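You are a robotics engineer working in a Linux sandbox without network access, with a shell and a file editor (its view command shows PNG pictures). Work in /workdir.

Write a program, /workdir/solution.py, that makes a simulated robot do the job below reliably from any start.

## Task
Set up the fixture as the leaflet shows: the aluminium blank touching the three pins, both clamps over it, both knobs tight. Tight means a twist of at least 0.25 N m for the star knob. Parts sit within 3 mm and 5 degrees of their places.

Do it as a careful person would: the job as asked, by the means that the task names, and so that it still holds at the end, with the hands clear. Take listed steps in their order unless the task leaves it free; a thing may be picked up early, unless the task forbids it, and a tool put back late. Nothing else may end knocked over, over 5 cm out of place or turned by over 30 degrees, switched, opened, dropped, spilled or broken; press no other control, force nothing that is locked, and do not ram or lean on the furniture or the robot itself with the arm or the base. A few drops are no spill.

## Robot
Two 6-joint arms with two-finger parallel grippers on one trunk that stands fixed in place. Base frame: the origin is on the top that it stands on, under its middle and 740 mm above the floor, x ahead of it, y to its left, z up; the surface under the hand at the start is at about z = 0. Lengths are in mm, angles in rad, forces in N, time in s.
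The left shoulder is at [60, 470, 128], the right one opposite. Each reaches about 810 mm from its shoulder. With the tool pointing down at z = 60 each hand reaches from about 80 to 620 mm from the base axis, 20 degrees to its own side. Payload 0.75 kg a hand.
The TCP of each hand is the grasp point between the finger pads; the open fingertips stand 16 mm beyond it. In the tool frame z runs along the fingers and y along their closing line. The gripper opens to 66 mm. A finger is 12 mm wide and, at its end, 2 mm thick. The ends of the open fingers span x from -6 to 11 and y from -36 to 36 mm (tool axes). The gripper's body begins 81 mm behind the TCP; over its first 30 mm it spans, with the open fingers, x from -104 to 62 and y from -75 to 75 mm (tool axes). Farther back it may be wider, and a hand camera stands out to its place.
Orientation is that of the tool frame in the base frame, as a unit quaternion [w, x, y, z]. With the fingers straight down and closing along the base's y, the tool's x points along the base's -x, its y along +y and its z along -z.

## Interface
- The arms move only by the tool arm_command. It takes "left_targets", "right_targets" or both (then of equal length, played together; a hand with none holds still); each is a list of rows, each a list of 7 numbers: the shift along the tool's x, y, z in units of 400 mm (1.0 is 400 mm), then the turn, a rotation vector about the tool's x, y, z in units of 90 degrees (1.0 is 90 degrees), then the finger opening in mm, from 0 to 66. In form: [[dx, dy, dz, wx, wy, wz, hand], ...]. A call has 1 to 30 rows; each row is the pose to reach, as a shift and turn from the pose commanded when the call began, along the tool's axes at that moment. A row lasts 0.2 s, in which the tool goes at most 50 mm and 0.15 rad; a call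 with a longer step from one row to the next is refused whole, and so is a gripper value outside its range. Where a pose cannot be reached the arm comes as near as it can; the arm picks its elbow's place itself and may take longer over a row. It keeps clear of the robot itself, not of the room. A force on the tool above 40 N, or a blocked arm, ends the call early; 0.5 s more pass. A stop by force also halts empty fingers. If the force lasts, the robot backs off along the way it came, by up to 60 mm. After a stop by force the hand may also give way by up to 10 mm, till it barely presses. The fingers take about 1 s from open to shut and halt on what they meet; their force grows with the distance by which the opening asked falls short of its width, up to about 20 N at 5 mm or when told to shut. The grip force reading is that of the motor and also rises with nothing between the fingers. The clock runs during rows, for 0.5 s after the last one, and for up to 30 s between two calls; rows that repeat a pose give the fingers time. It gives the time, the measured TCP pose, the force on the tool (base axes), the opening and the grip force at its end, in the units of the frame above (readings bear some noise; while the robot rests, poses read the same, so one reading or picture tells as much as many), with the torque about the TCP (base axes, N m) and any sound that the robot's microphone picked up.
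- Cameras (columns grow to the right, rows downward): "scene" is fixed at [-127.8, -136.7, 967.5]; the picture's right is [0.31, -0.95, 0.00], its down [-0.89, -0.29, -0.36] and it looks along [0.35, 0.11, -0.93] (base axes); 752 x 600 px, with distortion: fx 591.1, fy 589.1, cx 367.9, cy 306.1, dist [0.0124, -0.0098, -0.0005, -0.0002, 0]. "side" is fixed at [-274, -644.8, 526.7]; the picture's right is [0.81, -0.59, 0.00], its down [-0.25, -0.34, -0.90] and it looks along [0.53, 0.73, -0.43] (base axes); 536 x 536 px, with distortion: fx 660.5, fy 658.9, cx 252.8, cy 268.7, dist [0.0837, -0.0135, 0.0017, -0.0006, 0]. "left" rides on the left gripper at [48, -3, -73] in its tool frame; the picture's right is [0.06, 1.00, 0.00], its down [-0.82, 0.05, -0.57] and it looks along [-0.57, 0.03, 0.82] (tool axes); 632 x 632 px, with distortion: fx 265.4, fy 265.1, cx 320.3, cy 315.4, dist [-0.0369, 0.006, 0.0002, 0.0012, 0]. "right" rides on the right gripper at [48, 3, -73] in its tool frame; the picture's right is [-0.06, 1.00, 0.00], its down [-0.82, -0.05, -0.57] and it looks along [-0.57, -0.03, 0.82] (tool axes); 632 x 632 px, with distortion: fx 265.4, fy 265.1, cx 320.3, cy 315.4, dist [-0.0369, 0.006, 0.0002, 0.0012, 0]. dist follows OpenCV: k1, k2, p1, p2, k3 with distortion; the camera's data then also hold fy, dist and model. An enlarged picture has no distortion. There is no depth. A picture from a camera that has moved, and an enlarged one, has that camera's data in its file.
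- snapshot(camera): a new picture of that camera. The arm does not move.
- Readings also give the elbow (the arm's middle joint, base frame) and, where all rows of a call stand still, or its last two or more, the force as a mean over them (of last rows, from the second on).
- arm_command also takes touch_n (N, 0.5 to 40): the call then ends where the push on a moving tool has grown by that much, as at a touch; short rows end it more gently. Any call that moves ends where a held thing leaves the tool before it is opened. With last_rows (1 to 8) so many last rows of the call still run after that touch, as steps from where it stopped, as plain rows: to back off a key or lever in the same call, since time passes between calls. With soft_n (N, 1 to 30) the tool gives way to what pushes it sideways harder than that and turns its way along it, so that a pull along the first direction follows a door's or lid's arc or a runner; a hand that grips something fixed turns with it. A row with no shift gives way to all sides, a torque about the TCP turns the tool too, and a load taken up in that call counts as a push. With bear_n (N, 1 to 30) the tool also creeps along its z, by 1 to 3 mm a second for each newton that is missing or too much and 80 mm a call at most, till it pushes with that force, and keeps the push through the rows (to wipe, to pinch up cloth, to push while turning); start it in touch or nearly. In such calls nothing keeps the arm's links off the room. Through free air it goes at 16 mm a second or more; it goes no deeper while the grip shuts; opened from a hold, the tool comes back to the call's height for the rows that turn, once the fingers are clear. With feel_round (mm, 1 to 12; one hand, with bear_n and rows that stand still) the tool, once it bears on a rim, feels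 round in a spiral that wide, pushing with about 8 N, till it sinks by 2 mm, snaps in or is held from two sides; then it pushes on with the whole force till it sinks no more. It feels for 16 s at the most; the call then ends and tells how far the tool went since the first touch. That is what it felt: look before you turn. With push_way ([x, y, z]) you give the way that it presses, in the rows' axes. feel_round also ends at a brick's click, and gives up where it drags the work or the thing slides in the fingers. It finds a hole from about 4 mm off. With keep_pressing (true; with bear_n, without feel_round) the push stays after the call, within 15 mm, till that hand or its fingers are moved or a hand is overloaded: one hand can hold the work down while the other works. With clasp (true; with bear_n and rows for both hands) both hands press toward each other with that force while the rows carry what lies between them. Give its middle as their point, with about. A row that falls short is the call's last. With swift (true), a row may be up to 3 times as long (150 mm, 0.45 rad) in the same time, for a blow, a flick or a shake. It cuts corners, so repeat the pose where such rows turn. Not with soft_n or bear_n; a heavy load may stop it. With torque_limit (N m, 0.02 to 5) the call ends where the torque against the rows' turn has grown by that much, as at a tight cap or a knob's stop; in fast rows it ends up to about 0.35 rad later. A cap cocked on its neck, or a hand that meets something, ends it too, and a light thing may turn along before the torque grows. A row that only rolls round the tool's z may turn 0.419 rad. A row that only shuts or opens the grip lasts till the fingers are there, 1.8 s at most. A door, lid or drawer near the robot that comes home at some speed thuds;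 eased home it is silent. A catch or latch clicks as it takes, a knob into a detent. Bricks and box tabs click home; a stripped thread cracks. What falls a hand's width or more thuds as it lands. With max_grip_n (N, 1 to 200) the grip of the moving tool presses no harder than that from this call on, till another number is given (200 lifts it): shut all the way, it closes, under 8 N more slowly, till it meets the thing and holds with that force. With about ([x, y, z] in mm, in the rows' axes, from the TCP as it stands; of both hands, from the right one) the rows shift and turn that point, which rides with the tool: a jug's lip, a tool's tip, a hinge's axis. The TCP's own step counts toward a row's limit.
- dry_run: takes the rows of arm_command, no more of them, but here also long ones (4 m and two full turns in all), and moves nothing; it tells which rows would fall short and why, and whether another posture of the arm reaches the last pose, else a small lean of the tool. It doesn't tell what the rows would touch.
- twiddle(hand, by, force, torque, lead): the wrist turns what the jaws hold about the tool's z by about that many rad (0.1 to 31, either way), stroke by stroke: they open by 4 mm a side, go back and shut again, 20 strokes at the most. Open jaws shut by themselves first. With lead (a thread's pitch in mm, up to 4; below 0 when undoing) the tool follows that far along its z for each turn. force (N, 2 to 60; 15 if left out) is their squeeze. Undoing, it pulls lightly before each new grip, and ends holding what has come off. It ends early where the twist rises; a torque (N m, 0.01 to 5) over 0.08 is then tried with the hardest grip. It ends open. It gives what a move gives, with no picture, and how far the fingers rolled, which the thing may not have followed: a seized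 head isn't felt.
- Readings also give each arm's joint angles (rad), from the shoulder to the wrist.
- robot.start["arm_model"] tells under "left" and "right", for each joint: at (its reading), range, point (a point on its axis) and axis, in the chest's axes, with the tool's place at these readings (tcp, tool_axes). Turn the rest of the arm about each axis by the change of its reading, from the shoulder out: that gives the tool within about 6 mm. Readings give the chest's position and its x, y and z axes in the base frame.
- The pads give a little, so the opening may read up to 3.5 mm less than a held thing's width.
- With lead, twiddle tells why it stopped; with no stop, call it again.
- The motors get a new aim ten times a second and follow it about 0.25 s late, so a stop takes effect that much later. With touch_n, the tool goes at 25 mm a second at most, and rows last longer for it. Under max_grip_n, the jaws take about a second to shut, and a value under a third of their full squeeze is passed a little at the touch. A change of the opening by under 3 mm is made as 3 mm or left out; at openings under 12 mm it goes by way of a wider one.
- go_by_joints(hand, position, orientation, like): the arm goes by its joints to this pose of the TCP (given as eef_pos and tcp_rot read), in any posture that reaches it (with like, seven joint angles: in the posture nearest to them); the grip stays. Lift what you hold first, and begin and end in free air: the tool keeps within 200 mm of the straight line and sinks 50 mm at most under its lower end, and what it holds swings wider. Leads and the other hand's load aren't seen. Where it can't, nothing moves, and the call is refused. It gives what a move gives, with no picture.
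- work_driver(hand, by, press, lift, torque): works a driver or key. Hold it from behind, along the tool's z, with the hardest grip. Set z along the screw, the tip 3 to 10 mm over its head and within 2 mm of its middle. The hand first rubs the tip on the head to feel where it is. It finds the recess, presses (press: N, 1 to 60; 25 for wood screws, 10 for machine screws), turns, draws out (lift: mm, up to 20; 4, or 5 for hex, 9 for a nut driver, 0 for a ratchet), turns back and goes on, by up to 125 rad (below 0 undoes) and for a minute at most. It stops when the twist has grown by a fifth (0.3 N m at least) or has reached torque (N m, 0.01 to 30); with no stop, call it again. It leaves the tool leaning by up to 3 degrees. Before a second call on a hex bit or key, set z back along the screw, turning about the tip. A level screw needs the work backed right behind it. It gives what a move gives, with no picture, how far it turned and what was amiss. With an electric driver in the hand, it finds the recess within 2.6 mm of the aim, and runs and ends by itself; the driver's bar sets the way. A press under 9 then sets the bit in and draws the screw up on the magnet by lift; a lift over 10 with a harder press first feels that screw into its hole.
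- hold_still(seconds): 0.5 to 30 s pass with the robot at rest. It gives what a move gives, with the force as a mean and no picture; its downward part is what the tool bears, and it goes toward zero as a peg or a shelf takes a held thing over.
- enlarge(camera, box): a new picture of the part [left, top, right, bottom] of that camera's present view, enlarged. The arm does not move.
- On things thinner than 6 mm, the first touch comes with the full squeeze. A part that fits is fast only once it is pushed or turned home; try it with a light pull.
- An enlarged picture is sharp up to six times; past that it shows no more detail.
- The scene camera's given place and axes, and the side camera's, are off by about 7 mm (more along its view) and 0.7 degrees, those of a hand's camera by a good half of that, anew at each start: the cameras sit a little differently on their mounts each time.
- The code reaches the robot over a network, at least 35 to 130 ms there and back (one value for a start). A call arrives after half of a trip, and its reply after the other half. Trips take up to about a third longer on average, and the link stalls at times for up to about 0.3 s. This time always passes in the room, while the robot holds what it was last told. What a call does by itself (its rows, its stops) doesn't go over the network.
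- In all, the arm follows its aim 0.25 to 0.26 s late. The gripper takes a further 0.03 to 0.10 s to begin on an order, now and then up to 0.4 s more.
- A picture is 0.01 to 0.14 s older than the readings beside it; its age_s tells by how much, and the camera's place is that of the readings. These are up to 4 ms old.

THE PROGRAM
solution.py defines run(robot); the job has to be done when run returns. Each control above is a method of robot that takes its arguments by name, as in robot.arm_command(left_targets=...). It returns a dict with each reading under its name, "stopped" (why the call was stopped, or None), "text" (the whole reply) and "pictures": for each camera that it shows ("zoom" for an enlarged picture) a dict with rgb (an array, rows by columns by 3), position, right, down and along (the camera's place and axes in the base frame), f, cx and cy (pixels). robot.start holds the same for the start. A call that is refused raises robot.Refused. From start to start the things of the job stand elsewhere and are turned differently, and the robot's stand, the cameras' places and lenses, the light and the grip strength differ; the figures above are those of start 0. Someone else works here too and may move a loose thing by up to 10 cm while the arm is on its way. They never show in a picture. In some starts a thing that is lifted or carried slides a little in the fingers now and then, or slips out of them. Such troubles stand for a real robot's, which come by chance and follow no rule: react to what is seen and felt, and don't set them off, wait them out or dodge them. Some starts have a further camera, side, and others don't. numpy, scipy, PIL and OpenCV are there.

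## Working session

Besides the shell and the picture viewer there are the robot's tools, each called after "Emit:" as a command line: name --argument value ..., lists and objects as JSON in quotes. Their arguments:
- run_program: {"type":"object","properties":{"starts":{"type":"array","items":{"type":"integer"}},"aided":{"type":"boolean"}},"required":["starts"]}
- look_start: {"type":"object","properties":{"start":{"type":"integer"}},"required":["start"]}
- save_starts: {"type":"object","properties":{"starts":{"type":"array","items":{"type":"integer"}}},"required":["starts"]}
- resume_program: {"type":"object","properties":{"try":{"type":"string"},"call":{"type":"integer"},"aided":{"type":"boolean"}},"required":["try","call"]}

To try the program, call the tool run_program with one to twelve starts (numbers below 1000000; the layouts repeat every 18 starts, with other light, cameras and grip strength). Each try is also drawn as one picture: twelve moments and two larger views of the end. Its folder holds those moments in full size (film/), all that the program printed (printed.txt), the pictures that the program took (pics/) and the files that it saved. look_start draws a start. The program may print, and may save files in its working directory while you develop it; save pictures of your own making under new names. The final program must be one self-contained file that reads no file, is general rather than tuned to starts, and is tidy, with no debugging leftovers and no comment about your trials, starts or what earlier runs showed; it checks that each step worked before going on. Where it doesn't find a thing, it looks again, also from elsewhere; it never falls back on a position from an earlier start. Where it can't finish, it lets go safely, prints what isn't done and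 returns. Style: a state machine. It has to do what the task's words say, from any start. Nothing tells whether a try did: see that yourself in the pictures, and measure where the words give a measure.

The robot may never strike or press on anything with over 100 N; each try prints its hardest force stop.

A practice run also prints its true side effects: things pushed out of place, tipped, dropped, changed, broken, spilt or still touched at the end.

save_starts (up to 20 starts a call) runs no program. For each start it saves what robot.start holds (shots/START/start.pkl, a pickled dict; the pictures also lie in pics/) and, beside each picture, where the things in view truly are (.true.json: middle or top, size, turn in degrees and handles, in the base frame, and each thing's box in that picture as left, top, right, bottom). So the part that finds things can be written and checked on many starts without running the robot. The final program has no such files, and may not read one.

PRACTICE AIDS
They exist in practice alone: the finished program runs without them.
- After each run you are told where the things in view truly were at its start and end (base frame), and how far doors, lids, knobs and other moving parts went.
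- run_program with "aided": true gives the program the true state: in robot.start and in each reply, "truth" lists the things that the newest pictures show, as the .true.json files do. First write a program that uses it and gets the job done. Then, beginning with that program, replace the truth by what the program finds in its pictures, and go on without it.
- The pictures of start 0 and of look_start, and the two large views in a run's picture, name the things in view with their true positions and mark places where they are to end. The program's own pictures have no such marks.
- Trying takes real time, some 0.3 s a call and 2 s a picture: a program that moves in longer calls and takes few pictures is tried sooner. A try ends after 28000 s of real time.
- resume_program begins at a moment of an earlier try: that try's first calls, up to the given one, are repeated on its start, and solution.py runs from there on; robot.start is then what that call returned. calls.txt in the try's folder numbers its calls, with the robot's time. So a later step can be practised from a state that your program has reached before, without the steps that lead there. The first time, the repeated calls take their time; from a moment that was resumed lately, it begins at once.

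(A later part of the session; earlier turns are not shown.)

```bash
cd /workdir; mkdir -p tmp; cat > tmp/mont.py <<'EOF'
import pickle, numpy as np, cv2, json
ims=[]
for s in range(18):
    d=pickle.load(open(f'shots/{s}/start.pkl','rb'))
    p=d['pictures']
    print(s, [(k,v['rgb'].shape[:2],round(v['f'])) for k,v in p.items()], p['scene']['position'], d['left_eef_pos'], d['right_eef_pos'], d['chest position'])
    im=p['scene']['rgb'][:,:,::-1].copy()
    im=cv2.resize(im,(660,526),interpolation=cv2.INTER_AREA)
    cv2.putText(im,str(s),(10,30),0,1,(0,255,255),2)
    ims.append(im)
for k in range(3):
    cv2.imwrite(f'tmp/m{k}.png',np.vstack([np.hstack(ims[6*k:6*k+3]),np.hstack(ims[6*k+3:6*k+6])]))
for s in range(18):
    t=json.load(open(f'shots/{s}/pics/000_scene.true.json'))
    print(s)
    for th in t['things']:
        print('   ',th['name'],th['centre'],th['size'],th['yaw'],th['tilt'])
EOF
python3 tmp/mont.py
```

```text
0 [('scene', (600, 752), 591), ('right', (632, 632), 265), ('left', (632, 632), 265), ('side', (536, 536), 660)] [-127.8 -136.7  967.5] [314.6, 162.1, 284.1] [318.5, -152.2, 270.8] [0.0, 0.0, 128.0]
1 [('scene', (600, 752), 816), ('right', (632, 632), 265), ('left', (632, 632), 265), ('side', (536, 536), 745)] [ 460.1  242.2 1330.1] [274.0, 225.1, 327.6] [287.2, 10.9, 209.8] [-0.0, -0.2, 128.1]
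2 [('scene', (600, 752), 627), ('right', (632, 632), 265), ('left', (632, 632), 265), ('side', (536, 536), 491)] [  -3.5 -317.3 1018. ] [286.9, 13.1, 210.7] [411.6, -365.2, 250.1] [-0.1, 0.1, 128.2]
3 [('scene', (600, 752), 733), ('right', (632, 632), 265), ('left', (632, 632), 265), ('side', (536, 536), 539)] [ 260.3 -132.8 1384.1] [341.1, 89.6, 211.7] [311.4, -166.2, 237.4] [-0.1, -0.2, 128.2]
4 [('scene', (600, 752), 816), ('right', (632, 632), 265), ('left', (632, 632), 265), ('side', (536, 536), 463)] [ -76.4  129.1 1345. ] [346.9, 61.8, 211.0] [311.4, -167.3, 270.1] [-0.0, 0.1, 128.1]
5 [('scene', (600, 752), 627), ('right', (632, 632), 265), ('left', (632, 632), 265), ('side', (536, 536), 491)] [  17.3 -209.4 1030.2] [277.2, 80.5, 273.9] [395.6, -468.3, 264.6] [0.2, 0.1, 127.8]
6 [('scene', (600, 752), 702), ('right', (632, 632), 265), ('left', (632, 632), 265), ('side', (536, 536), 745)] [ 306.5  -20.1 1390.5] [301.9, 184.1, 260.3] [325.9, -131.8, 211.0] [-0.0, 0.1, 128.3]
7 [('scene', (600, 752), 729), ('right', (632, 632), 265), ('left', (632, 632), 265), ('side', (536, 536), 660)] [ 48.2  38.6 951.1] [319.8, 149.6, 247.0] [340.9, -84.6, 211.0] [-0.1, -0.0, 128.0]
8 [('scene', (600, 752), 654), ('right', (632, 632), 265), ('left', (632, 632), 265), ('side', (536, 536), 508)] [  14.6  277.2 1013.2] [307.8, 175.3, 242.0] [327.5, -128.5, 212.8] [-0.1, 0.0, 128.2]
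9 [('scene', (600, 752), 554), ('right', (632, 632), 265), ('left', (632, 632), 265), ('side', (536, 536), 469)] [  32.8   70.8 1095.4] [303.2, 183.6, 297.7] [396.6, -468.9, 290.8] [-0.1, 0.0, 128.1]
10 [('scene', (600, 752), 582), ('right', (632, 632), 265), ('left', (632, 632), 265), ('side', (536, 536), 533)] [  47.7   -6.8 1024.9] [331.3, 123.1, 249.6] [317.5, -154.1, 212.6] [0.1, -0.1, 127.9]
11 [('scene', (600, 752), 816), ('right', (632, 632), 265), ('left', (632, 632), 265), ('side', (536, 536), 655)] [ -47.   285.9 1327.3] [363.1, 205.9, 211.7] [339.8, -90.1, 239.8] [-0.0, -0.2, 128.1]
12 [('scene', (600, 752), 706), ('right', (632, 632), 265), ('left', (632, 632), 265), ('side', (536, 536), 745)] [541.6 -71.1 989.5] [329.4, 126.5, 212.2] [320.6, -145.4, 212.4] [0.1, 0.1, 127.9]
13 [('scene', (600, 752), 670), ('right', (632, 632), 265), ('left', (632, 632), 265), ('side', (536, 536), 744)] [ 532.1 -114.7  973.8] [328.3, 130.2, 211.1] [333.1, -113.6, 211.1] [-0.1, -0.1, 128.0]
14 [('scene', (600, 752), 633), ('right', (632, 632), 265), ('left', (632, 632), 265), ('side', (536, 536), 454)] [  22.2 -215.7 1102. ] [287.0, 13.4, 210.7] [309.8, -358.7, 337.8] [0.1, -0.1, 128.1]
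15 [('scene', (600, 752), 816), ('right', (632, 632), 265), ('left', (632, 632), 265), ('side', (536, 536), 721)] [-149.4 -220.5 1282.8] [306.0, 178.4, 259.3] [338.7, -91.5, 211.0] [-0.2, 0.2, 128.1]
16 [('scene', (600, 752), 816), ('right', (632, 632), 265), ('left', (632, 632), 265), ('side', (536, 536), 745)] [ 280.9   14.3 1381.6] [309.3, 429.0, 263.5] [287.3, 10.6, 209.4] [-0.0, -0.1, 127.9]
17 [('scene', (600, 752), 478), ('right', (632, 632), 265), ('left', (632, 632), 265), ('side', (536, 536), 637)] [  -2.8 -224.3 1029.6] [350.8, 31.0, 209.9] [368.1, -320.2, 242.1] [0.0, 0.1, 128.1]
0
    fixture plate [238.0, 61.0, 32.0] [204.0, 146.0, 64.0] -34.0 0
    locating pin [200.0, 271.0, 19.0] [16.0, 16.0, 37.0] 104.0 0
    locating pin [485.0, 238.0, 19.0] [16.0, 16.0, 37.0] 165.0 0
    locating pin [440.0, 218.0, 19.0] [16.0, 16.0, 37.0] 159.0 0
    aluminium blank [423.0, 89.0, 10.0] [108.0, 52.0, 20.0] -107.0 0
    strap clamp [402.0, -211.0, 7.0] [24.0, 70.0, 32.0] 86.0 18
    strap clamp [128.0, -132.0, 7.0] [24.0, 70.0, 32.0] -67.0 18
    star knob [453.0, -90.0, 11.0] [38.0, 34.0, 22.0] -30.0 0
    star knob [320.0, -271.0, 11.0] [38.0, 34.0, 22.0] 33.0 0
    clamp rest [275.0, -145.0, 14.0] [104.0, 88.0, 28.0] -90.0 0
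    pin rack [248.0, 260.0, 9.0] [136.0, 40.0, 18.0] -90.0 0
    fixture leaflet [608.0, 19.0, 133.0] [420.0, 193.0, 265.0] -90.0 0
    brass thumb nut [328.0, 480.0, 8.0] [24.0, 24.0, 15.0] -90.0 0
    flanged bush [248.0, 480.0, 11.0] [33.0, 33.0, 21.0] -90.0 0
1
    fixture plate [238.0, 50.0, 32.0] [204.0, 146.0, 64.0] -90.0 0
    locating pin [121.0, 142.0, 19.0] [16.0, 16.0, 37.0] -77.0 0
    locating pin [383.0, 184.0, 19.0] [16.0, 16.0, 37.0] 31.0 0
    locating pin [254.0, 272.0, 19.0] [16.0, 16.0, 37.0] 102.0 0
    aluminium blank [358.0, 336.0, 10.0] [108.0, 52.0, 20.0] 129.0 0
    strap clamp [361.0, -160.0, 7.0] [24.0, 70.0, 32.0] 88.0 18
    strap clamp [84.0, 44.0, 7.0] [24.0, 70.0, 32.0] 134.0 18
    star knob [414.0, -56.0, 11.0] [38.0, 34.0, 22.0] -101.0 0
    star knob [328.0, -104.0, 11.0] [38.0, 34.0, 22.0] 167.0 0
    clamp rest [225.0, -145.0, 14.0] [104.0, 88.0, 28.0] -90.0 0
    fixture leaflet [561.0, 124.0, 133.0] [420.0, 193.0, 265.0] -86.0 0
    pin rack [198.0, 260.0, 9.0] [136.0, 40.0, 18.0] -90.0 0
    brass thumb nut [278.0, 480.0, 8.0] [24.0, 24.0, 15.0] -90.0 0
    flanged bush [198.0, 480.0, 11.0] [33.0, 33.0, 21.0] -90.0 0
2
    fixture plate [370.0, -39.0, 32.0] [204.0, 146.0, 64.0] 104.0 0
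    locating pin [172.0, 156.0, 19.0] [16.0, 16.0, 37.0] 101.0 0
    locating pin [132.0, 25.0, 19.0] [16.0, 16.0, 37.0] -175.0 0
    locating pin [118.0, 244.0, 19.0] [16.0, 16.0, 37.0] 41.0 0
    aluminium blank [341.0, 185.0, 10.0] [108.0, 52.0, 20.0] 76.0 0
    strap clamp [122.0, -92.0, 7.0] [24.0, 70.0, 32.0] -177.0 18
    strap clamp [87.0, -173.0, 7.0] [24.0, 70.0, 32.0] 68.0 18
    star knob [221.0, -49.0, 11.0] [38.0, 34.0, 22.0] -100.0 0
    star knob [405.0, -383.0, 11.0] [38.0, 34.0, 22.0] 38.0 0
    pin rack [248.0, 160.0, 9.0] [136.0, 40.0, 18.0] -90.0 0
    clamp rest [275.0, -245.0, 14.0] [104.0, 88.0, 28.0] -90.0 0
    fixture leaflet [601.0, 31.0, 133.0] [420.0, 193.0, 265.0] -96.0 0
    flanged bush [248.0, 380.0, 11.0] [33.0, 33.0, 21.0] -90.0 0
    brass thumb nut [328.0, 380.0, 8.0] [24.0, 24.0, 15.0] -90.0 0
3
    fixture plate [243.0, -62.0, 32.0] [204.0, 146.0, 64.0] -174.0 0
    locating pin [297.0, 112.0, 19.0] [16.0, 16.0, 37.0] -20.0 0
    locating pin [192.0, 145.0, 19.0] [16.0, 16.0, 37.0] -39.0 0
    locating pin [309.0, 54.0, 19.0] [16.0, 16.0, 37.0] -157.0 0
    aluminium blank [397.0, 159.0, 10.0] [108.0, 52.0, 20.0] 77.0 0
    strap clamp [361.0, -275.0, 7.0] [24.0, 70.0, 32.0] 68.0 18
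    strap clamp [154.0, -223.0, 12.0] [24.0, 70.0, 32.0] 77.0 26
    star knob [432.0, -95.0, 11.0] [38.0, 34.0, 22.0] 104.0 0
    star knob [441.0, -211.0, 11.0] [38.0, 34.0, 22.0] -84.0 0
    pin rack [248.0, 160.0, 9.0] [136.0, 40.0, 18.0] -90.0 0
    clamp rest [201.0, -233.0, 14.0] [104.0, 88.0, 28.0] -116.0 0
    fixture leaflet [591.0, -137.0, 133.0] [420.0, 193.0, 265.0] -86.0 0
    brass thumb nut [328.0, 380.0, 8.0] [24.0, 24.0, 15.0] -90.0 0
    flanged bush [248.0, 380.0, 11.0] [33.0, 33.0, 21.0] -90.0 0
    brass thumb nut [338.0, 445.0, 8.0] [24.0, 24.0, 15.0] -90.0 0
    steel roller [268.0, 461.0, 20.0] [12.0, 12.0, 22.0] -90.0 0
4
    fixture plate [317.0, -2.0, 32.0] [204.0, 146.0, 64.0] -19.0 0
    locating pin [148.0, 183.0, 19.0] [16.0, 16.0, 37.0] 11.0 0
    locating pin [150.0, -9.0, 19.0] [16.0, 16.0, 37.0] -97.0 0
    locating pin [134.0, 108.0, 19.0] [16.0, 16.0, 37.0] -15.0 0
    aluminium blank [368.0, 261.0, 10.0] [108.0, 52.0, 20.0] -130.0 0
    strap clamp [123.0, -86.0, 7.0] [24.0, 70.0, 32.0] -162.0 18
    strap clamp [185.0, -353.0, 7.0] [24.0, 70.0, 32.0] 164.0 18
    star knob [302.0, -292.0, 11.0] [38.0, 34.0, 22.0] 158.0 0
    star knob [394.0, -162.0, 11.0] [38.0, 34.0, 22.0] -80.0 0
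    clamp rest [275.0, -195.0, 14.0] [104.0, 88.0, 28.0] -90.0 0
    fixture leaflet [571.0, -7.0, 133.0] [420.0, 193.0, 265.0] -87.0 0
    pin rack [248.0, 210.0, 9.0] [136.0, 40.0, 18.0] -90.0 0
    brass thumb nut [328.0, 430.0, 8.0] [24.0, 24.0, 15.0] -90.0 0
5
    fixture plate [223.0, -57.0, 32.0] [204.0, 146.0, 64.0] -43.0 0
    locating pin [250.0, 237.0, 19.0] [16.0, 16.0, 37.0] -115.0 0
    locating pin [259.0, 142.0, 19.0] [16.0, 16.0, 37.0] 137.0 0
    locating pin [279.0, 200.0, 19.0] [16.0, 16.0, 37.0] 8.0 0
    aluminium blank [365.0, 181.0, 10.0] [108.0, 52.0, 20.0] -168.0 0
    strap clamp [371.0, -401.0, 7.0] [24.0, 70.0, 32.0] -2.0 18
    strap clamp [149.0, -274.0, 11.0] [24.0, 70.0, 32.0] -113.0 11
    star knob [404.0, -187.0, 11.0] [38.0, 34.0, 22.0] 103.0 0
    star knob [357.0, -274.0, 11.0] [38.0, 34.0, 22.0] 17.0 0
    pin rack [198.0, 160.0, 9.0] [136.0, 40.0, 18.0] -90.0 0
    fixture leaflet [573.0, -18.0, 133.0] [420.0, 193.0, 265.0] -93.0 0
    clamp rest [225.0, -245.0, 14.0] [104.0, 88.0, 28.0] -90.0 0
    brass thumb nut [278.0, 380.0, 8.0] [24.0, 24.0, 15.0] -90.0 0
    flanged bush [198.0, 380.0, 11.0] [33.0, 33.0, 21.0] -90.0 0
    brass thumb nut [288.0, 445.0, 8.0] [24.0, 24.0, 15.0] -90.0 0
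6
    fixture plate [288.0, 50.0, 32.0] [204.0, 146.0, 64.0] -90.0 0
    locating pin [306.0, 363.0, 19.0] [16.0, 16.0, 37.0] -41.0 0
    locating pin [127.0, 125.0, 19.0] [16.0, 16.0, 37.0] 119.0 0
    locating pin [134.0, -57.0, 19.0] [16.0, 16.0, 37.0] 60.0 0
    aluminium blank [468.0, 321.0, 10.0] [108.0, 52.0, 20.0] -8.0 0
    strap clamp [415.0, 10.0, 7.0] [24.0, 70.0, 32.0] 123.0 18
    strap clamp [418.0, -195.0, 7.0] [24.0, 70.0, 32.0] -3.0 18
    star knob [334.0, 198.0, 11.0] [38.0, 34.0, 22.0] 177.0 0
    star knob [423.0, -106.0, 11.0] [38.0, 34.0, 22.0] 5.0 0
    clamp rest [275.0, -145.0, 14.0] [104.0, 88.0, 28.0] -90.0 0
    pin rack [248.0, 260.0, 9.0] [136.0, 40.0, 18.0] -90.0 0
    fixture leaflet [598.0, 20.0, 133.0] [420.0, 193.0, 265.0] -90.0 0
    brass thumb nut [328.0, 480.0, 8.0] [24.0, 24.0, 15.0] -90.0 0
    flanged bush [248.0, 480.0, 11.0] [33.0, 33.0, 21.0] -90.0 0
    brass thumb nut [338.0, 545.0, 8.0] [24.0, 24.0, 15.0] -90.0 0
    steel roller [268.0, 561.0, 20.0] [12.0, 12.0, 22.0] -90.0 0
7
    fixture plate [363.0, 76.0, 32.0] [204.0, 146.0, 64.0] 170.0 0
    locating pin [190.0, 315.0, 19.0] [16.0, 16.0, 37.0] -108.0 0
    locating pin [433.0, 224.0, 19.0] [16.0, 16.0, 37.0] -82.0 0
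    locating pin [421.0, 274.0, 19.0] [16.0, 16.0, 37.0] 108.0 0
    aluminium blank [338.0, 290.0, 10.0] [108.0, 52.0, 20.0] -63.0 0
    strap clamp [135.0, 129.0, 7.0] [24.0, 70.0, 32.0] 174.0 18
    strap clamp [346.0, -176.0, 12.0] [24.0, 70.0, 32.0] -89.0 90
    star knob [323.0, -211.0, 11.0] [38.0, 34.0, 22.0] -179.0 0
    star knob [369.0, -267.0, 11.0] [38.0, 34.0, 22.0] -158.0 0
    clamp rest [362.0, -109.0, 14.0] [104.0, 88.0, 28.0] -75.0 0
    pin rack [248.0, 260.0, 9.0] [136.0, 40.0, 18.0] -90.0 0
    fixture leaflet [623.0, -2.0, 133.0] [420.0, 193.0, 265.0] -92.0 0
    brass thumb nut [328.0, 480.0, 8.0] [24.0, 24.0, 15.0] -90.0 0
    flanged bush [248.0, 480.0, 11.0] [33.0, 33.0, 21.0] -90.0 0
8
    fixture plate [270.0, -11.0, 32.0] [204.0, 146.0, 64.0] 175.0 0
    locating pin [206.0, 341.0, 19.0] [16.0, 16.0, 37.0] 174.0 0
    locating pin [151.0, 254.0, 19.0] [16.0, 16.0, 37.0] -67.0 0
    locating pin [471.0, -29.0, 19.0] [16.0, 16.0, 37.0] -86.0 0
    aluminium blank [348.0, 218.0, 10.0] [108.0, 52.0, 20.0] -55.0 0
    strap clamp [513.0, -264.0, 7.0] [24.0, 70.0, 32.0] -54.0 18
    strap clamp [399.0, -211.0, 7.0] [24.0, 70.0, 32.0] -21.0 18
    star knob [343.0, -374.0, 11.0] [38.0, 34.0, 22.0] 0.0 0
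    star knob [125.0, -139.0, 11.0] [38.0, 34.0, 22.0] 93.0 0
    clamp rest [275.0, -195.0, 14.0] [104.0, 88.0, 28.0] -90.0 0
    pin rack [248.0, 210.0, 9.0] [136.0, 40.0, 18.0] -90.0 0
    fixture leaflet [600.0, 89.0, 133.0] [420.0, 193.0, 265.0] -88.0 0
    brass thumb nut [328.0, 430.0, 8.0] [24.0, 24.0, 15.0] -90.0 0
    flanged bush [248.0, 430.0, 11.0] [33.0, 33.0, 21.0] -90.0 0
    brass thumb nut [338.0, 495.0, 8.0] [24.0, 24.0, 15.0] -90.0 0
    steel roller [268.0, 511.0, 20.0] [12.0, 12.0, 22.0] -90.0 0
9
    fixture plate [193.0, 29.0, 32.0] [204.0, 146.0, 64.0] 12.0 0
    locating pin [146.0, 157.0, 19.0] [16.0, 16.0, 37.0] -146.0 0
    locating pin [202.0, 347.0, 19.0] [16.0, 16.0, 37.0] 149.0 0
    locating pin [344.0, -89.0, 19.0] [16.0, 16.0, 37.0] 160.0 0
    aluminium blank [355.0, 206.0, 10.0] [108.0, 52.0, 20.0] 93.0 0
    strap clamp [391.0, -289.0, 7.0] [24.0, 70.0, 32.0] 4.0 18
    strap clamp [268.0, -315.0, 7.0] [24.0, 70.0, 32.0] -130.0 18
    star knob [139.0, -224.0, 11.0] [38.0, 34.0, 22.0] 111.0 0
    star knob [307.0, -213.0, 11.0] [38.0, 34.0, 22.0] -174.0 0
    pin rack [198.0, 210.0, 9.0] [136.0, 40.0, 18.0] -90.0 0
    fixture leaflet [561.0, 90.0, 133.0] [420.0, 193.0, 265.0] -94.0 0
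    brass thumb nut [278.0, 430.0, 8.0] [24.0, 24.0, 15.0] -90.0 0
    flanged bush [198.0, 430.0, 11.0] [33.0, 33.0, 21.0] -90.0 0
    brass thumb nut [288.0, 495.0, 8.0] [24.0, 24.0, 15.0] -90.0 0
    clamp rest [225.0, -195.0, 14.0] [104.0, 88.0, 28.0] -90.0 0
    steel roller [218.0, 511.0, 20.0] [12.0, 12.0, 22.0] -90.0 0
10
    fixture plate [351.0, -47.0, 32.0] [204.0, 146.0, 64.0] 109.0 0
    locating pin [213.0, -75.0, 19.0] [16.0, 16.0, 37.0] 23.0 0
    locating pin [183.0, 20.0, 19.0] [16.0, 16.0, 37.0] 68.0 0
    locating pin [329.0, 205.0, 19.0] [16.0, 16.0, 37.0] 4.0 0
    aluminium blank [404.0, 213.0, 10.0] [108.0, 52.0, 20.0] 101.0 0
    strap clamp [148.0, -237.0, 7.0] [24.0, 70.0, 32.0] 117.0 18
    strap clamp [427.0, -238.0, 7.0] [24.0, 70.0, 32.0] 177.0 18
    star knob [181.0, -327.0, 11.0] [38.0, 34.0, 22.0] 52.0 0
    star knob [147.0, -114.0, 11.0] [38.0, 34.0, 22.0] -84.0 0
    clamp rest [275.0, -245.0, 14.0] [104.0, 88.0, 28.0] -90.0 0
    pin rack [248.0, 160.0, 9.0] [136.0, 40.0, 18.0] -90.0 0
    fixture leaflet [583.0, -147.0, 133.0] [420.0, 193.0, 265.0] -90.0 0
    brass thumb nut [328.0, 380.0, 8.0] [24.0, 24.0, 15.0] -90.0 0
    flanged bush [248.0, 380.0, 11.0] [33.0, 33.0, 21.0] -90.0 0
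    brass thumb nut [338.0, 445.0, 8.0] [24.0, 24.0, 15.0] -90.0 0
    steel roller [268.0, 461.0, 20.0] [12.0, 12.0, 22.0] -90.0 0
11
    fixture plate [288.0, 50.0, 32.0] [204.0, 146.0, 64.0] -90.0 0
    locating pin [378.0, 221.0, 19.0] [16.0, 16.0, 37.0] 102.0 0
    locating pin [320.0, 190.0, 19.0] [16.0, 16.0, 37.0] -100.0 0
    locating pin [162.0, 93.0, 19.0] [16.0, 16.0, 37.0] -1.0 0
    aluminium blank [417.0, 342.0, 10.0] [108.0, 52.0, 20.0] -131.0 0
    strap clamp [445.0, 66.0, 7.0] [24.0, 70.0, 32.0] -178.0 18
    strap clamp [297.0, -346.0, 7.0] [24.0, 70.0, 32.0] -146.0 18
    star knob [382.0, -188.0, 11.0] [38.0, 34.0, 22.0] -15.0 0
    star knob [449.0, -13.0, 11.0] [38.0, 34.0, 22.0] -42.0 0
    pin rack [248.0, 260.0, 9.0] [136.0, 40.0, 18.0] -90.0 0
    clamp rest [275.0, -145.0, 14.0] [104.0, 88.0, 28.0] -90.0 0
    fixture leaflet [628.0, 25.0, 133.0] [420.0, 193.0, 265.0] -90.0 0
    brass thumb nut [328.0, 480.0, 8.0] [24.0, 24.0, 15.0] -90.0 0
    flanged bush [248.0, 480.0, 11.0] [33.0, 33.0, 21.0] -90.0 0
    brass thumb nut [338.0, 545.0, 8.0] [24.0, 24.0, 15.0] -90.0 0
    steel roller [268.0, 561.0, 20.0] [12.0, 12.0, 22.0] -90.0 0
12
    fixture plate [269.0, -33.0, 32.0] [204.0, 146.0, 64.0] 89.0 0
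    locating pin [123.0, -120.0, 19.0] [16.0, 16.0, 37.0] 107.0 0
    locating pin [428.0, 154.0, 19.0] [16.0, 16.0, 37.0] -131.0 0
    locating pin [435.0, -185.0, 19.0] [16.0, 16.0, 37.0] -8.0 0
    aluminium blank [351.0, 246.0, 10.0] [108.0, 52.0, 20.0] -103.0 0
    strap clamp [249.0, -365.0, 7.0] [24.0, 70.0, 32.0] -64.0 18
    strap clamp [389.0, -363.0, 7.0] [24.0, 70.0, 32.0] -169.0 18
    star knob [177.0, -251.0, 11.0] [38.0, 34.0, 22.0] -176.0 0
    star knob [406.0, -98.0, 11.0] [38.0, 34.0, 22.0] 122.0 0
    pin rack [248.0, 160.0, 9.0] [136.0, 40.0, 18.0] -90.0 0
    clamp rest [275.0, -245.0, 14.0] [104.0, 88.0, 28.0] -90.0 0
    fixture leaflet [600.0, -80.0, 133.0] [420.0, 193.0, 265.0] -94.0 0
    brass thumb nut [328.0, 380.0, 8.0] [24.0, 24.0, 15.0] -90.0 0
    flanged bush [248.0, 380.0, 11.0] [33.0, 33.0, 21.0] -90.0 0
    brass thumb nut [338.0, 445.0, 8.0] [24.0, 24.0, 15.0] -90.0 0
    steel roller [268.0, 461.0, 20.0] [12.0, 12.0, 22.0] -90.0 0
13
    fixture plate [288.0, -50.0, 32.0] [204.0, 146.0, 64.0] -90.0 0
    locating pin [164.0, 212.0, 19.0] [16.0, 16.0, 37.0] 82.0 0
    locating pin [422.0, 203.0, 19.0] [16.0, 16.0, 37.0] -138.0 0
    locating pin [403.0, 137.0, 19.0] [16.0, 16.0, 37.0] 79.0 0
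    aluminium blank [318.0, 149.0, 10.0] [108.0, 52.0, 20.0] -93.0 0
    strap clamp [141.0, -80.0, 7.0] [24.0, 70.0, 32.0] -161.0 18
    strap clamp [450.0, -60.0, 7.0] [24.0, 70.0, 32.0] -167.0 18
    star knob [420.0, -367.0, 11.0] [38.0, 34.0, 22.0] -49.0 0
    star knob [372.0, -284.0, 11.0] [38.0, 34.0, 22.0] -113.0 0
    pin rack [248.0, 160.0, 9.0] [136.0, 40.0, 18.0] -90.0 0
    clamp rest [275.0, -245.0, 14.0] [104.0, 88.0, 28.0] -90.0 0
    fixture leaflet [605.0, -60.0, 133.0] [420.0, 193.0, 265.0] -97.0 0
    brass thumb nut [328.0, 380.0, 8.0] [24.0, 24.0, 15.0] -90.0 0
    flanged bush [248.0, 380.0, 11.0] [33.0, 33.0, 21.0] -90.0 0
    brass thumb nut [338.0, 445.0, 8.0] [24.0, 24.0, 15.0] -90.0 0
    steel roller [268.0, 461.0, 20.0] [12.0, 12.0, 22.0] -90.0 0
14
    fixture plate [207.0, -54.0, 32.0] [204.0, 146.0, 64.0] 79.0 0
    locating pin [185.0, 179.0, 19.0] [16.0, 16.0, 37.0] -155.0 0
    locating pin [76.0, -49.0, 19.0] [16.0, 16.0, 37.0] -167.0 0
    locating pin [466.0, 49.0, 19.0] [16.0, 16.0, 37.0] -106.0 0
    aluminium blank [104.0, 235.0, 10.0] [108.0, 52.0, 20.0] 92.0 0
    strap clamp [330.0, -350.0, 7.0] [24.0, 70.0, 32.0] 170.0 18
    strap clamp [416.0, -436.0, 7.0] [24.0, 70.0, 32.0] -171.0 18
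    star knob [394.0, 17.0, 11.0] [38.0, 34.0, 22.0] -18.0 0
    star knob [466.0, -281.0, 11.0] [38.0, 34.0, 22.0] 93.0 0
    pin rack [248.0, 160.0, 9.0] [136.0, 40.0, 18.0] -90.0 0
    fixture leaflet [590.0, -4.0, 133.0] [420.0, 193.0, 265.0] -91.0 0
    clamp rest [363.0, -262.0, 14.0] [104.0, 88.0, 28.0] -99.0 0
    flanged bush [248.0, 380.0, 11.0] [33.0, 33.0, 21.0] -90.0 0
    brass thumb nut [328.0, 380.0, 8.0] [24.0, 24.0, 15.0] -90.0 0
15
    fixture plate [288.0, 50.0, 32.0] [204.0, 146.0, 64.0] -90.0 0
    locating pin [433.0, 195.0, 19.0] [16.0, 16.0, 37.0] -91.0 0
    locating pin [144.0, 231.0, 19.0] [16.0, 16.0, 37.0] -130.0 0
    locating pin [206.0, 378.0, 19.0] [16.0, 16.0, 37.0] 34.0 0
    aluminium blank [348.0, 296.0, 10.0] [108.0, 52.0, 20.0] 107.0 0
    strap clamp [432.0, 68.0, 7.0] [24.0, 70.0, 32.0] 141.0 18
    strap clamp [315.0, -246.0, 7.0] [24.0, 70.0, 32.0] -34.0 18
    star knob [443.0, -31.0, 11.0] [38.0, 34.0, 22.0] -58.0 0
    star knob [167.0, -149.0, 11.0] [38.0, 34.0, 22.0] -165.0 0
    clamp rest [275.0, -145.0, 14.0] [104.0, 88.0, 28.0] -90.0 0
    pin rack [248.0, 260.0, 9.0] [136.0, 40.0, 18.0] -90.0 0
    fixture leaflet [609.0, 10.0, 133.0] [420.0, 193.0, 265.0] -92.0 0
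    brass thumb nut [328.0, 480.0, 8.0] [24.0, 24.0, 15.0] -90.0 0
    flanged bush [248.0, 480.0, 11.0] [33.0, 33.0, 21.0] -90.0 0
    brass thumb nut [338.0, 545.0, 8.0] [24.0, 24.0, 15.0] -90.0 0
16
    fixture plate [288.0, 100.0, 32.0] [204.0, 146.0, 64.0] -90.0 0
    locating pin [494.0, 397.0, 19.0] [16.0, 16.0, 37.0] -98.0 0
    locating pin [217.0, 426.0, 19.0] [16.0, 16.0, 37.0] 108.0 0
    locating pin [120.0, 137.0, 19.0] [16.0, 16.0, 37.0] 12.0 0
    aluminium blank [380.0, 337.0, 10.0] [108.0, 52.0, 20.0] -177.0 0
    strap clamp [426.0, 157.0, 7.0] [24.0, 70.0, 32.0] -165.0 18
    strap clamp [322.0, -100.0, 15.0] [24.0, 70.0, 32.0] -47.0 18
    star knob [402.0, 5.0, 11.0] [38.0, 34.0, 22.0] -174.0 0
    star knob [130.0, -7.0, 11.0] [38.0, 34.0, 22.0] -159.0 0
    clamp rest [332.0, -121.0, 14.0] [104.0, 88.0, 28.0] -112.0 0
    brass thumb nut [328.0, 530.0, 8.0] [24.0, 24.0, 15.0] -90.0 0
    flanged bush [248.0, 530.0, 11.0] [33.0, 33.0, 21.0] -90.0 0
    pin rack [248.0, 310.0, 9.0] [136.0, 40.0, 18.0] -90.0 0
    fixture leaflet [569.0, 30.0, 133.0] [420.0, 193.0, 265.0] -89.0 0
    brass thumb nut [338.0, 595.0, 8.0] [24.0, 24.0, 15.0] -90.0 0
    steel roller [268.0, 611.0, 20.0] [12.0, 12.0, 22.0] -90.0 0
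17
    fixture plate [288.0, -50.0, 32.0] [204.0, 146.0, 64.0] -90.0 0
    locating pin [162.0, 184.0, 19.0] [16.0, 16.0, 37.0] -141.0 0
    locating pin [116.0, -58.0, 19.0] [16.0, 16.0, 37.0] 74.0 0
    locating pin [451.0, -89.0, 19.0] [16.0, 16.0, 37.0] -87.0 0
    aluminium blank [367.0, 172.0, 10.0] [108.0, 52.0, 20.0] 118.0 0
    strap clamp [146.0, -130.0, 7.0] [24.0, 70.0, 32.0] 107.0 18
    strap clamp [400.0, -295.0, 7.0] [24.0, 70.0, 32.0] 82.0 18
    star knob [361.0, -200.0, 11.0] [38.0, 34.0, 22.0] -55.0 0
    star knob [58.0, -281.0, 11.0] [38.0, 34.0, 22.0] -156.0 0
    clamp rest [275.0, -245.0, 14.0] [104.0, 88.0, 28.0] -90.0 0
    pin rack [248.0, 160.0, 9.0] [136.0, 40.0, 18.0] -90.0 0
    fixture leaflet [601.0, 42.0, 133.0] [420.0, 193.0, 265.0] -90.0 0
    brass thumb nut [328.0, 380.0, 8.0] [24.0, 24.0, 15.0] -90.0 0
    flanged bush [248.0, 380.0, 11.0] [33.0, 33.0, 21.0] -90.0 0
```

View /workdir/tmp/m0.png

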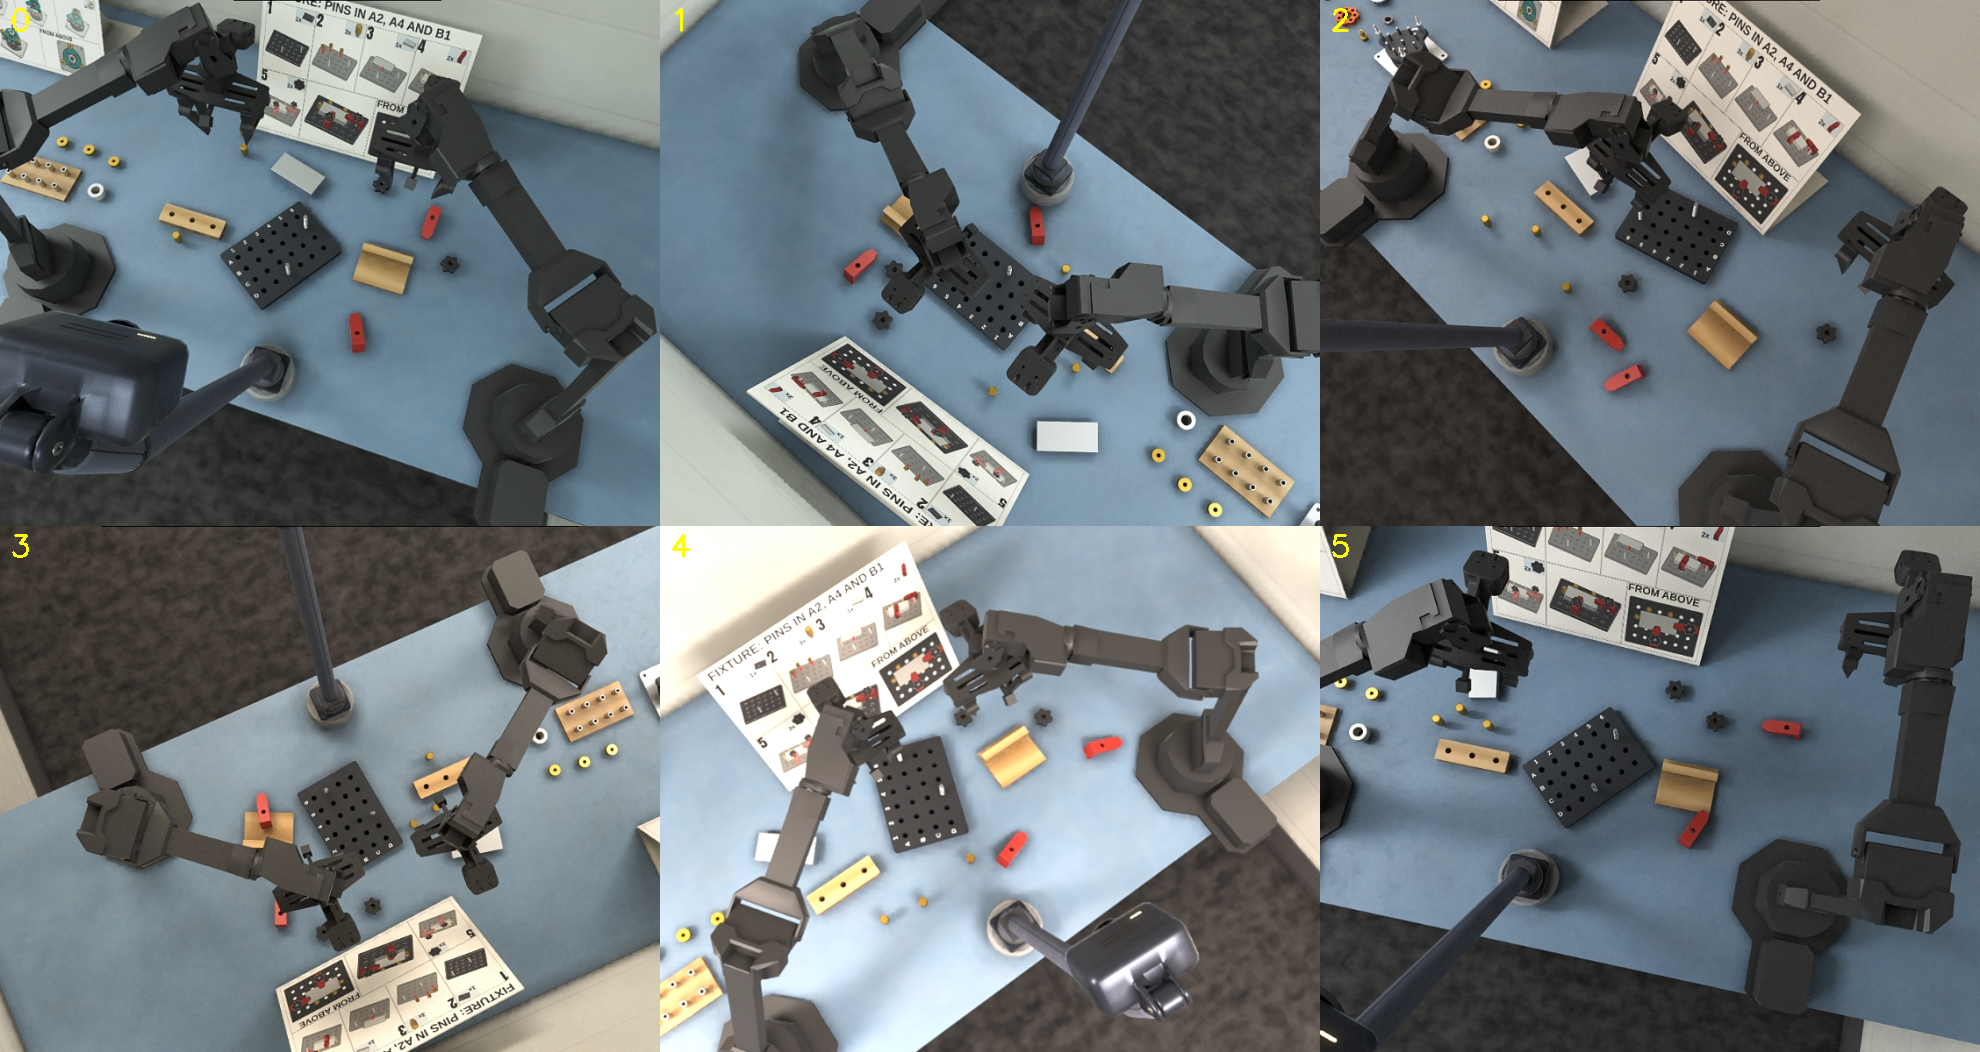

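View /workdir/tmp/m1.png

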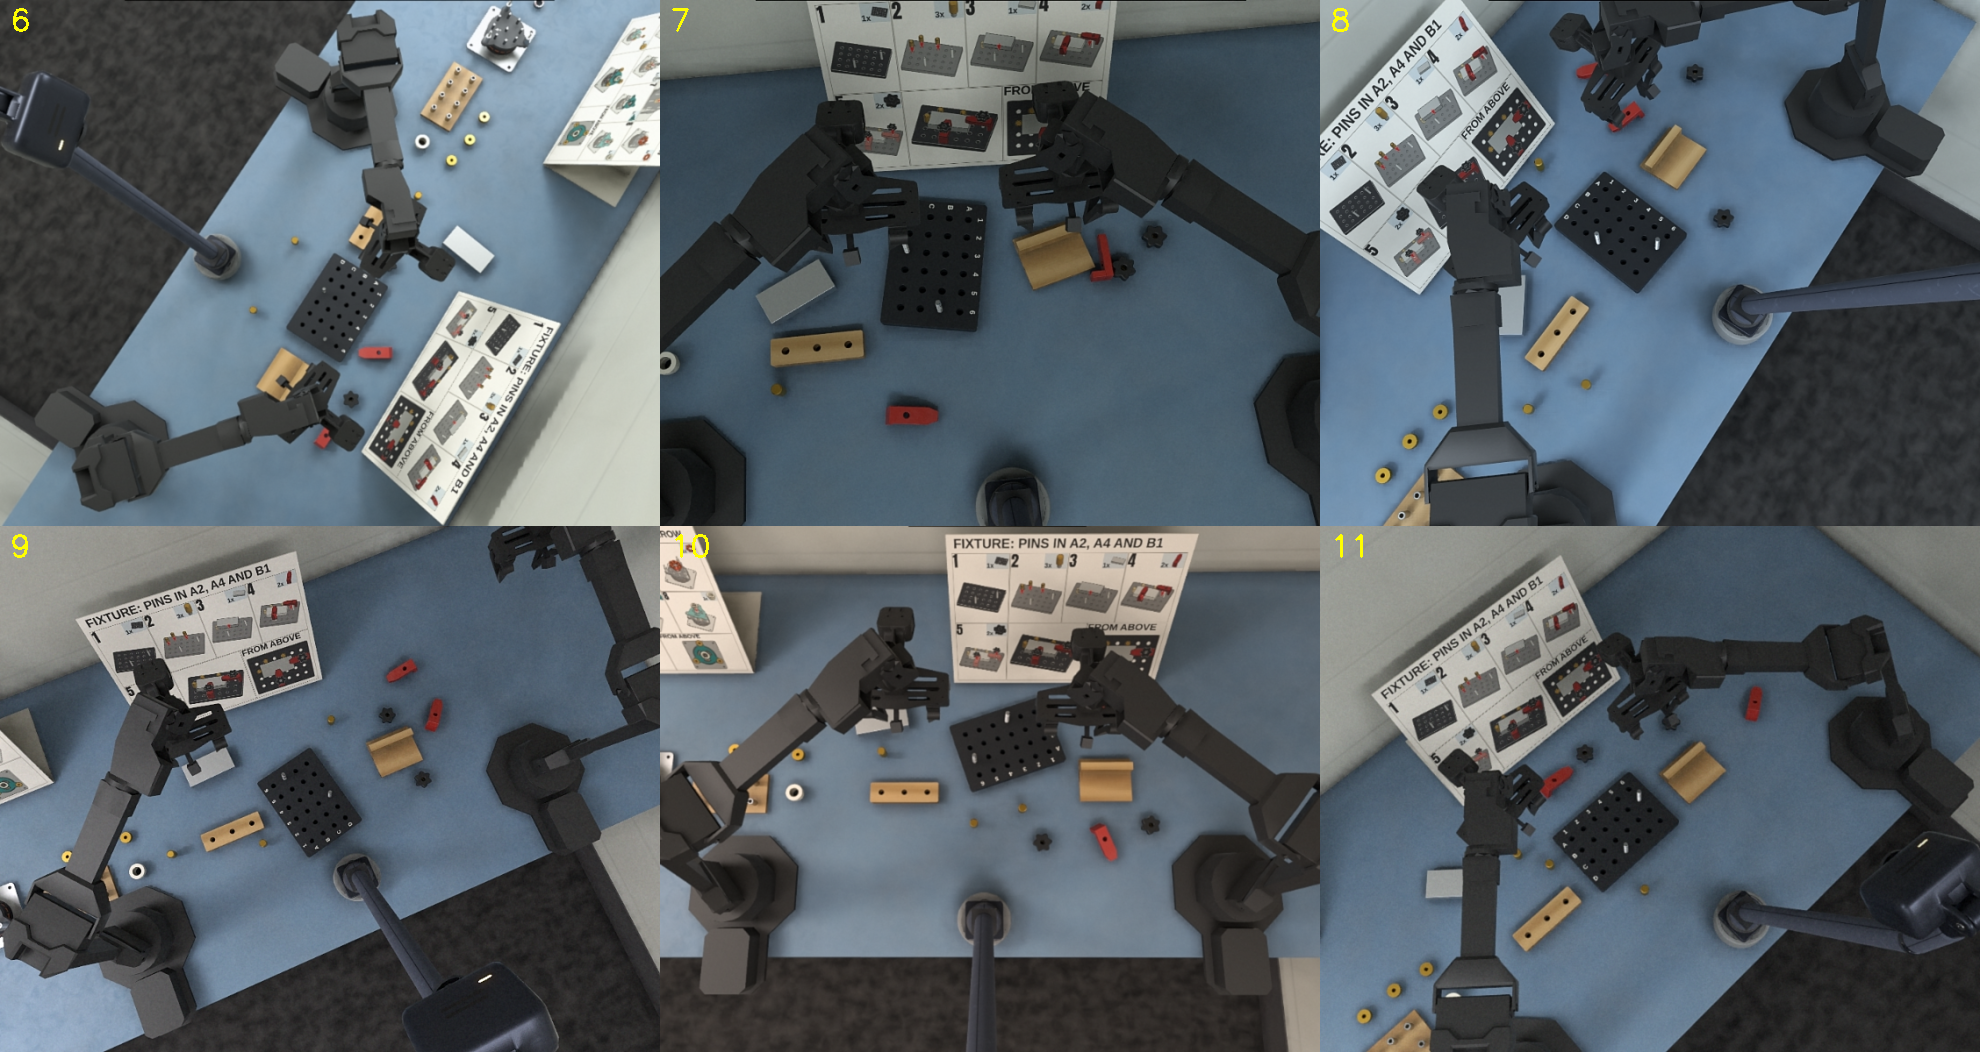

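View /workdir/tmp/m2.png

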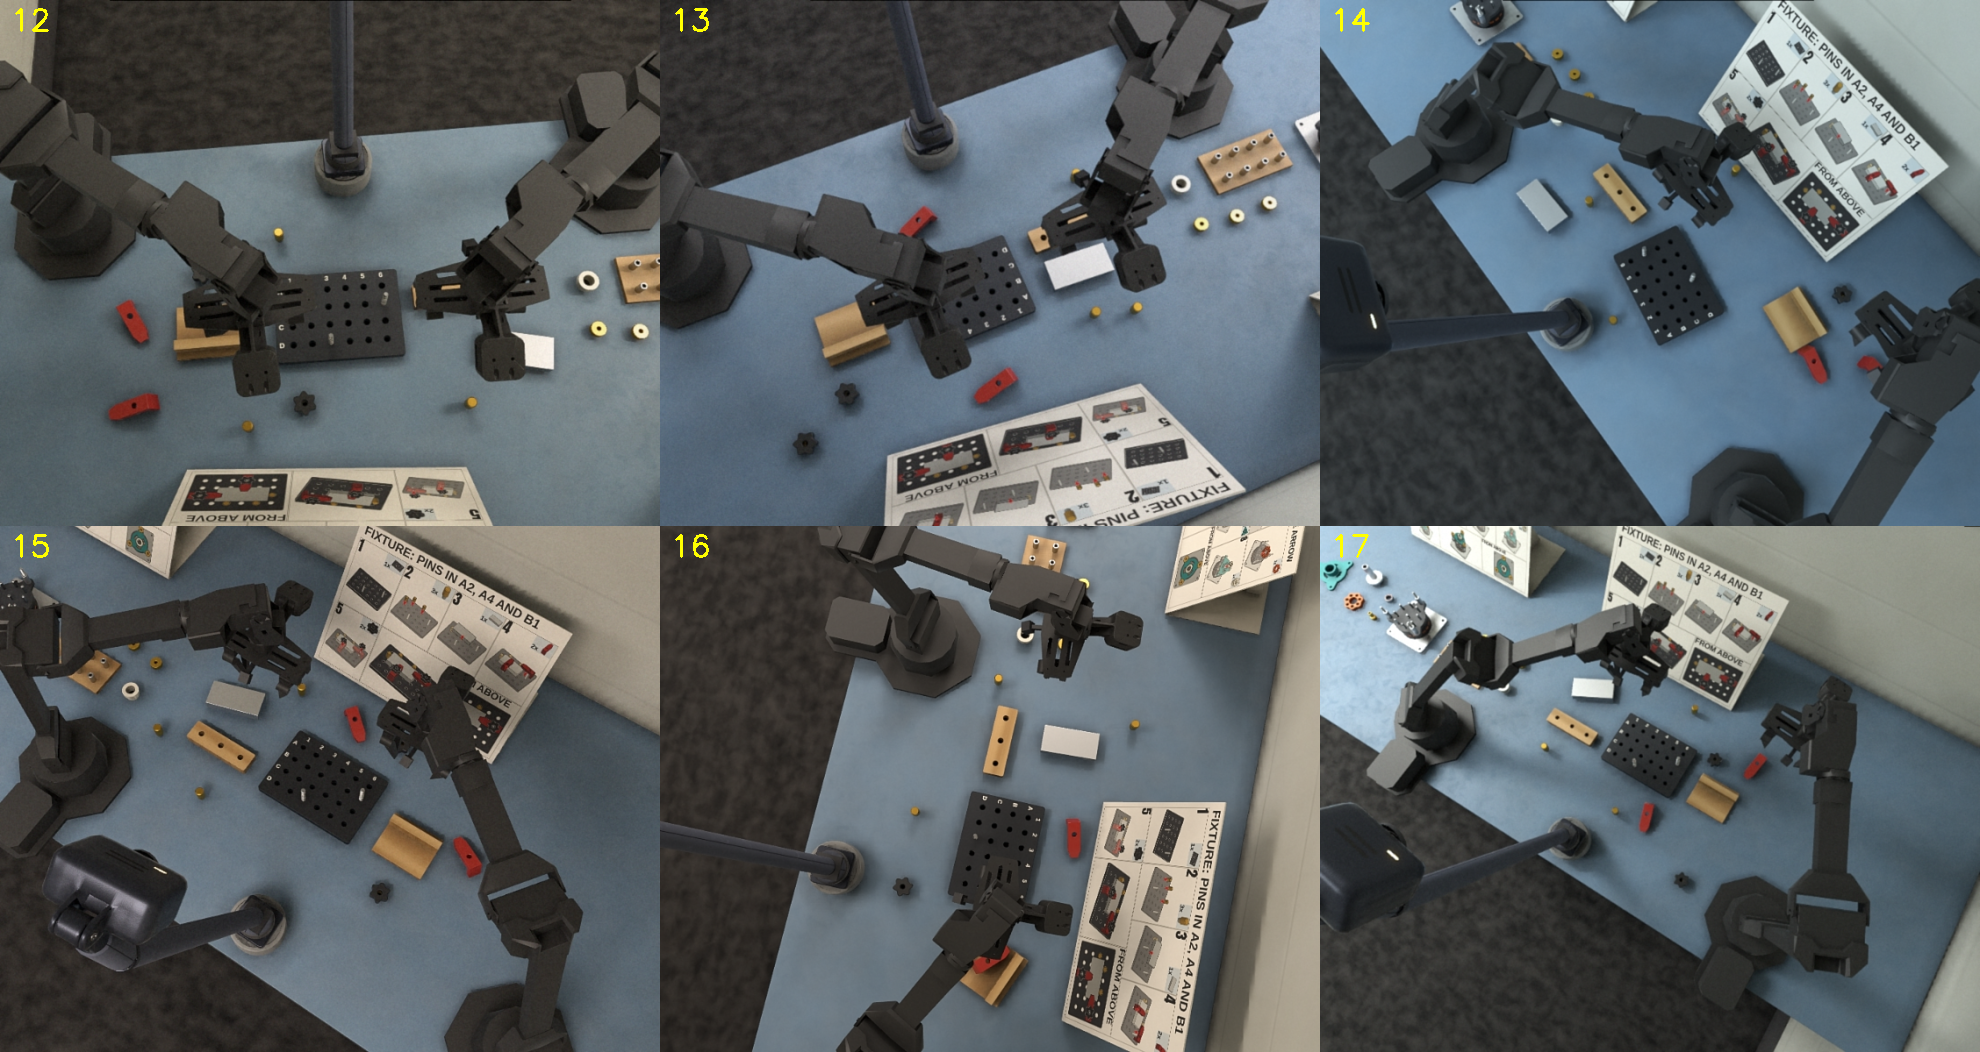

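```bash
cd /workdir; cat > solution.py <<'EOF'
import numpy as np, pickle
from scipy.spatial.transform import Rotation as Rot

def qR(q): return Rot.from_quat([q[1],q[2],q[3],q[0]]).as_matrix()
def down(yaw, pitch=0.0):
    R0=np.array([[-1,0,0],[0,1,0],[0,0,-1.]])
    return Rot.from_euler('z',yaw).as_matrix()@R0@Rot.from_euler('y',pitch).as_matrix()
class Arm:
    def __init__(s,robot,h):
        s.r=robot;s.h=h;st=robot.start
        s.p=np.array(st[h+'_eef_pos']);s.R=qR(st[h+'_tcp_rot']);s.g=66
    def go(s,p,R,g=None,**kw):
        if g is None: g=s.g
        p=np.array(p,float)
        d=s.R.T@(p-s.p); w=Rot.from_matrix(s.R.T@R).as_rotvec()
        n=int(max(1,np.ceil(np.linalg.norm(d)/35),np.ceil(np.linalg.norm(w)/0.13)))
        rows=[list(d*k/n/400)+list(w*k/n/(np.pi/2))+[g] for k in range(1,n+1)]
        rows+= [rows[-1]]*2
        r=s.r.arm_command(**{s.h+'_targets':rows[:30]},**kw)
        s.p=p;s.R=R;s.g=g
        print(s.h,'cmd',p,'got',r[s.h+'_eef_pos'],np.degrees(Rot.from_matrix(qR(r[s.h+'_tcp_rot'])@R.T).as_rotvec()).round(2),r[s.h+'_force'],r['stopped'],list(r['pictures']))
        return r
def run(robot):
    L=Arm(robot,'left');R=Arm(robot,'right')
    r=L.go([300,400,280],down(0))
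    print(r['text']); print([k for k in r])
    R.go([300,-400,280],down(0))
    r=robot.snapshot(camera='scene'); print(r['text'])
    for box in ([290,0,560,215],[290,70,430,200],[400,90,540,220],[240,220,400,360],[390,220,540,340]):
        r=robot.enlarge(camera='scene',box=box)
        print(r['text'],{k:(v.shape if k=='rgb' else v) for k,v in r['pictures']['zoom'].items()})
    r=robot.enlarge(camera='side',box=[320,130,500,350])
    r=robot.enlarge(camera='side',box=[170,280,340,380])
    r=robot.enlarge(camera='side',box=[230,390,310,470])
    r=robot.enlarge(camera='side',box=[260,230,330,290])
    r=robot.enlarge(camera='side',box=[395,305,450,355])
    r=R.go([400,-50,200],down(0,0.0))
    r=R.go([400,-50,200],down(0,-0.9))
    r=robot.snapshot(camera='right'); print(r['text'])
    r=R.go([400,-50,200],down(0,0))
    r=R.go([270,50,130],down(0,0))
    r=robot.snapshot(camera='right'); print(r['text'])
    r=R.go([400,-211,100],down(0,0))
    r=R.go([400,-211,60],down(0,0))
    r=robot.snapshot(camera='right')
    print(r.get('truth'))
EOF
```

```text
(no output)
```

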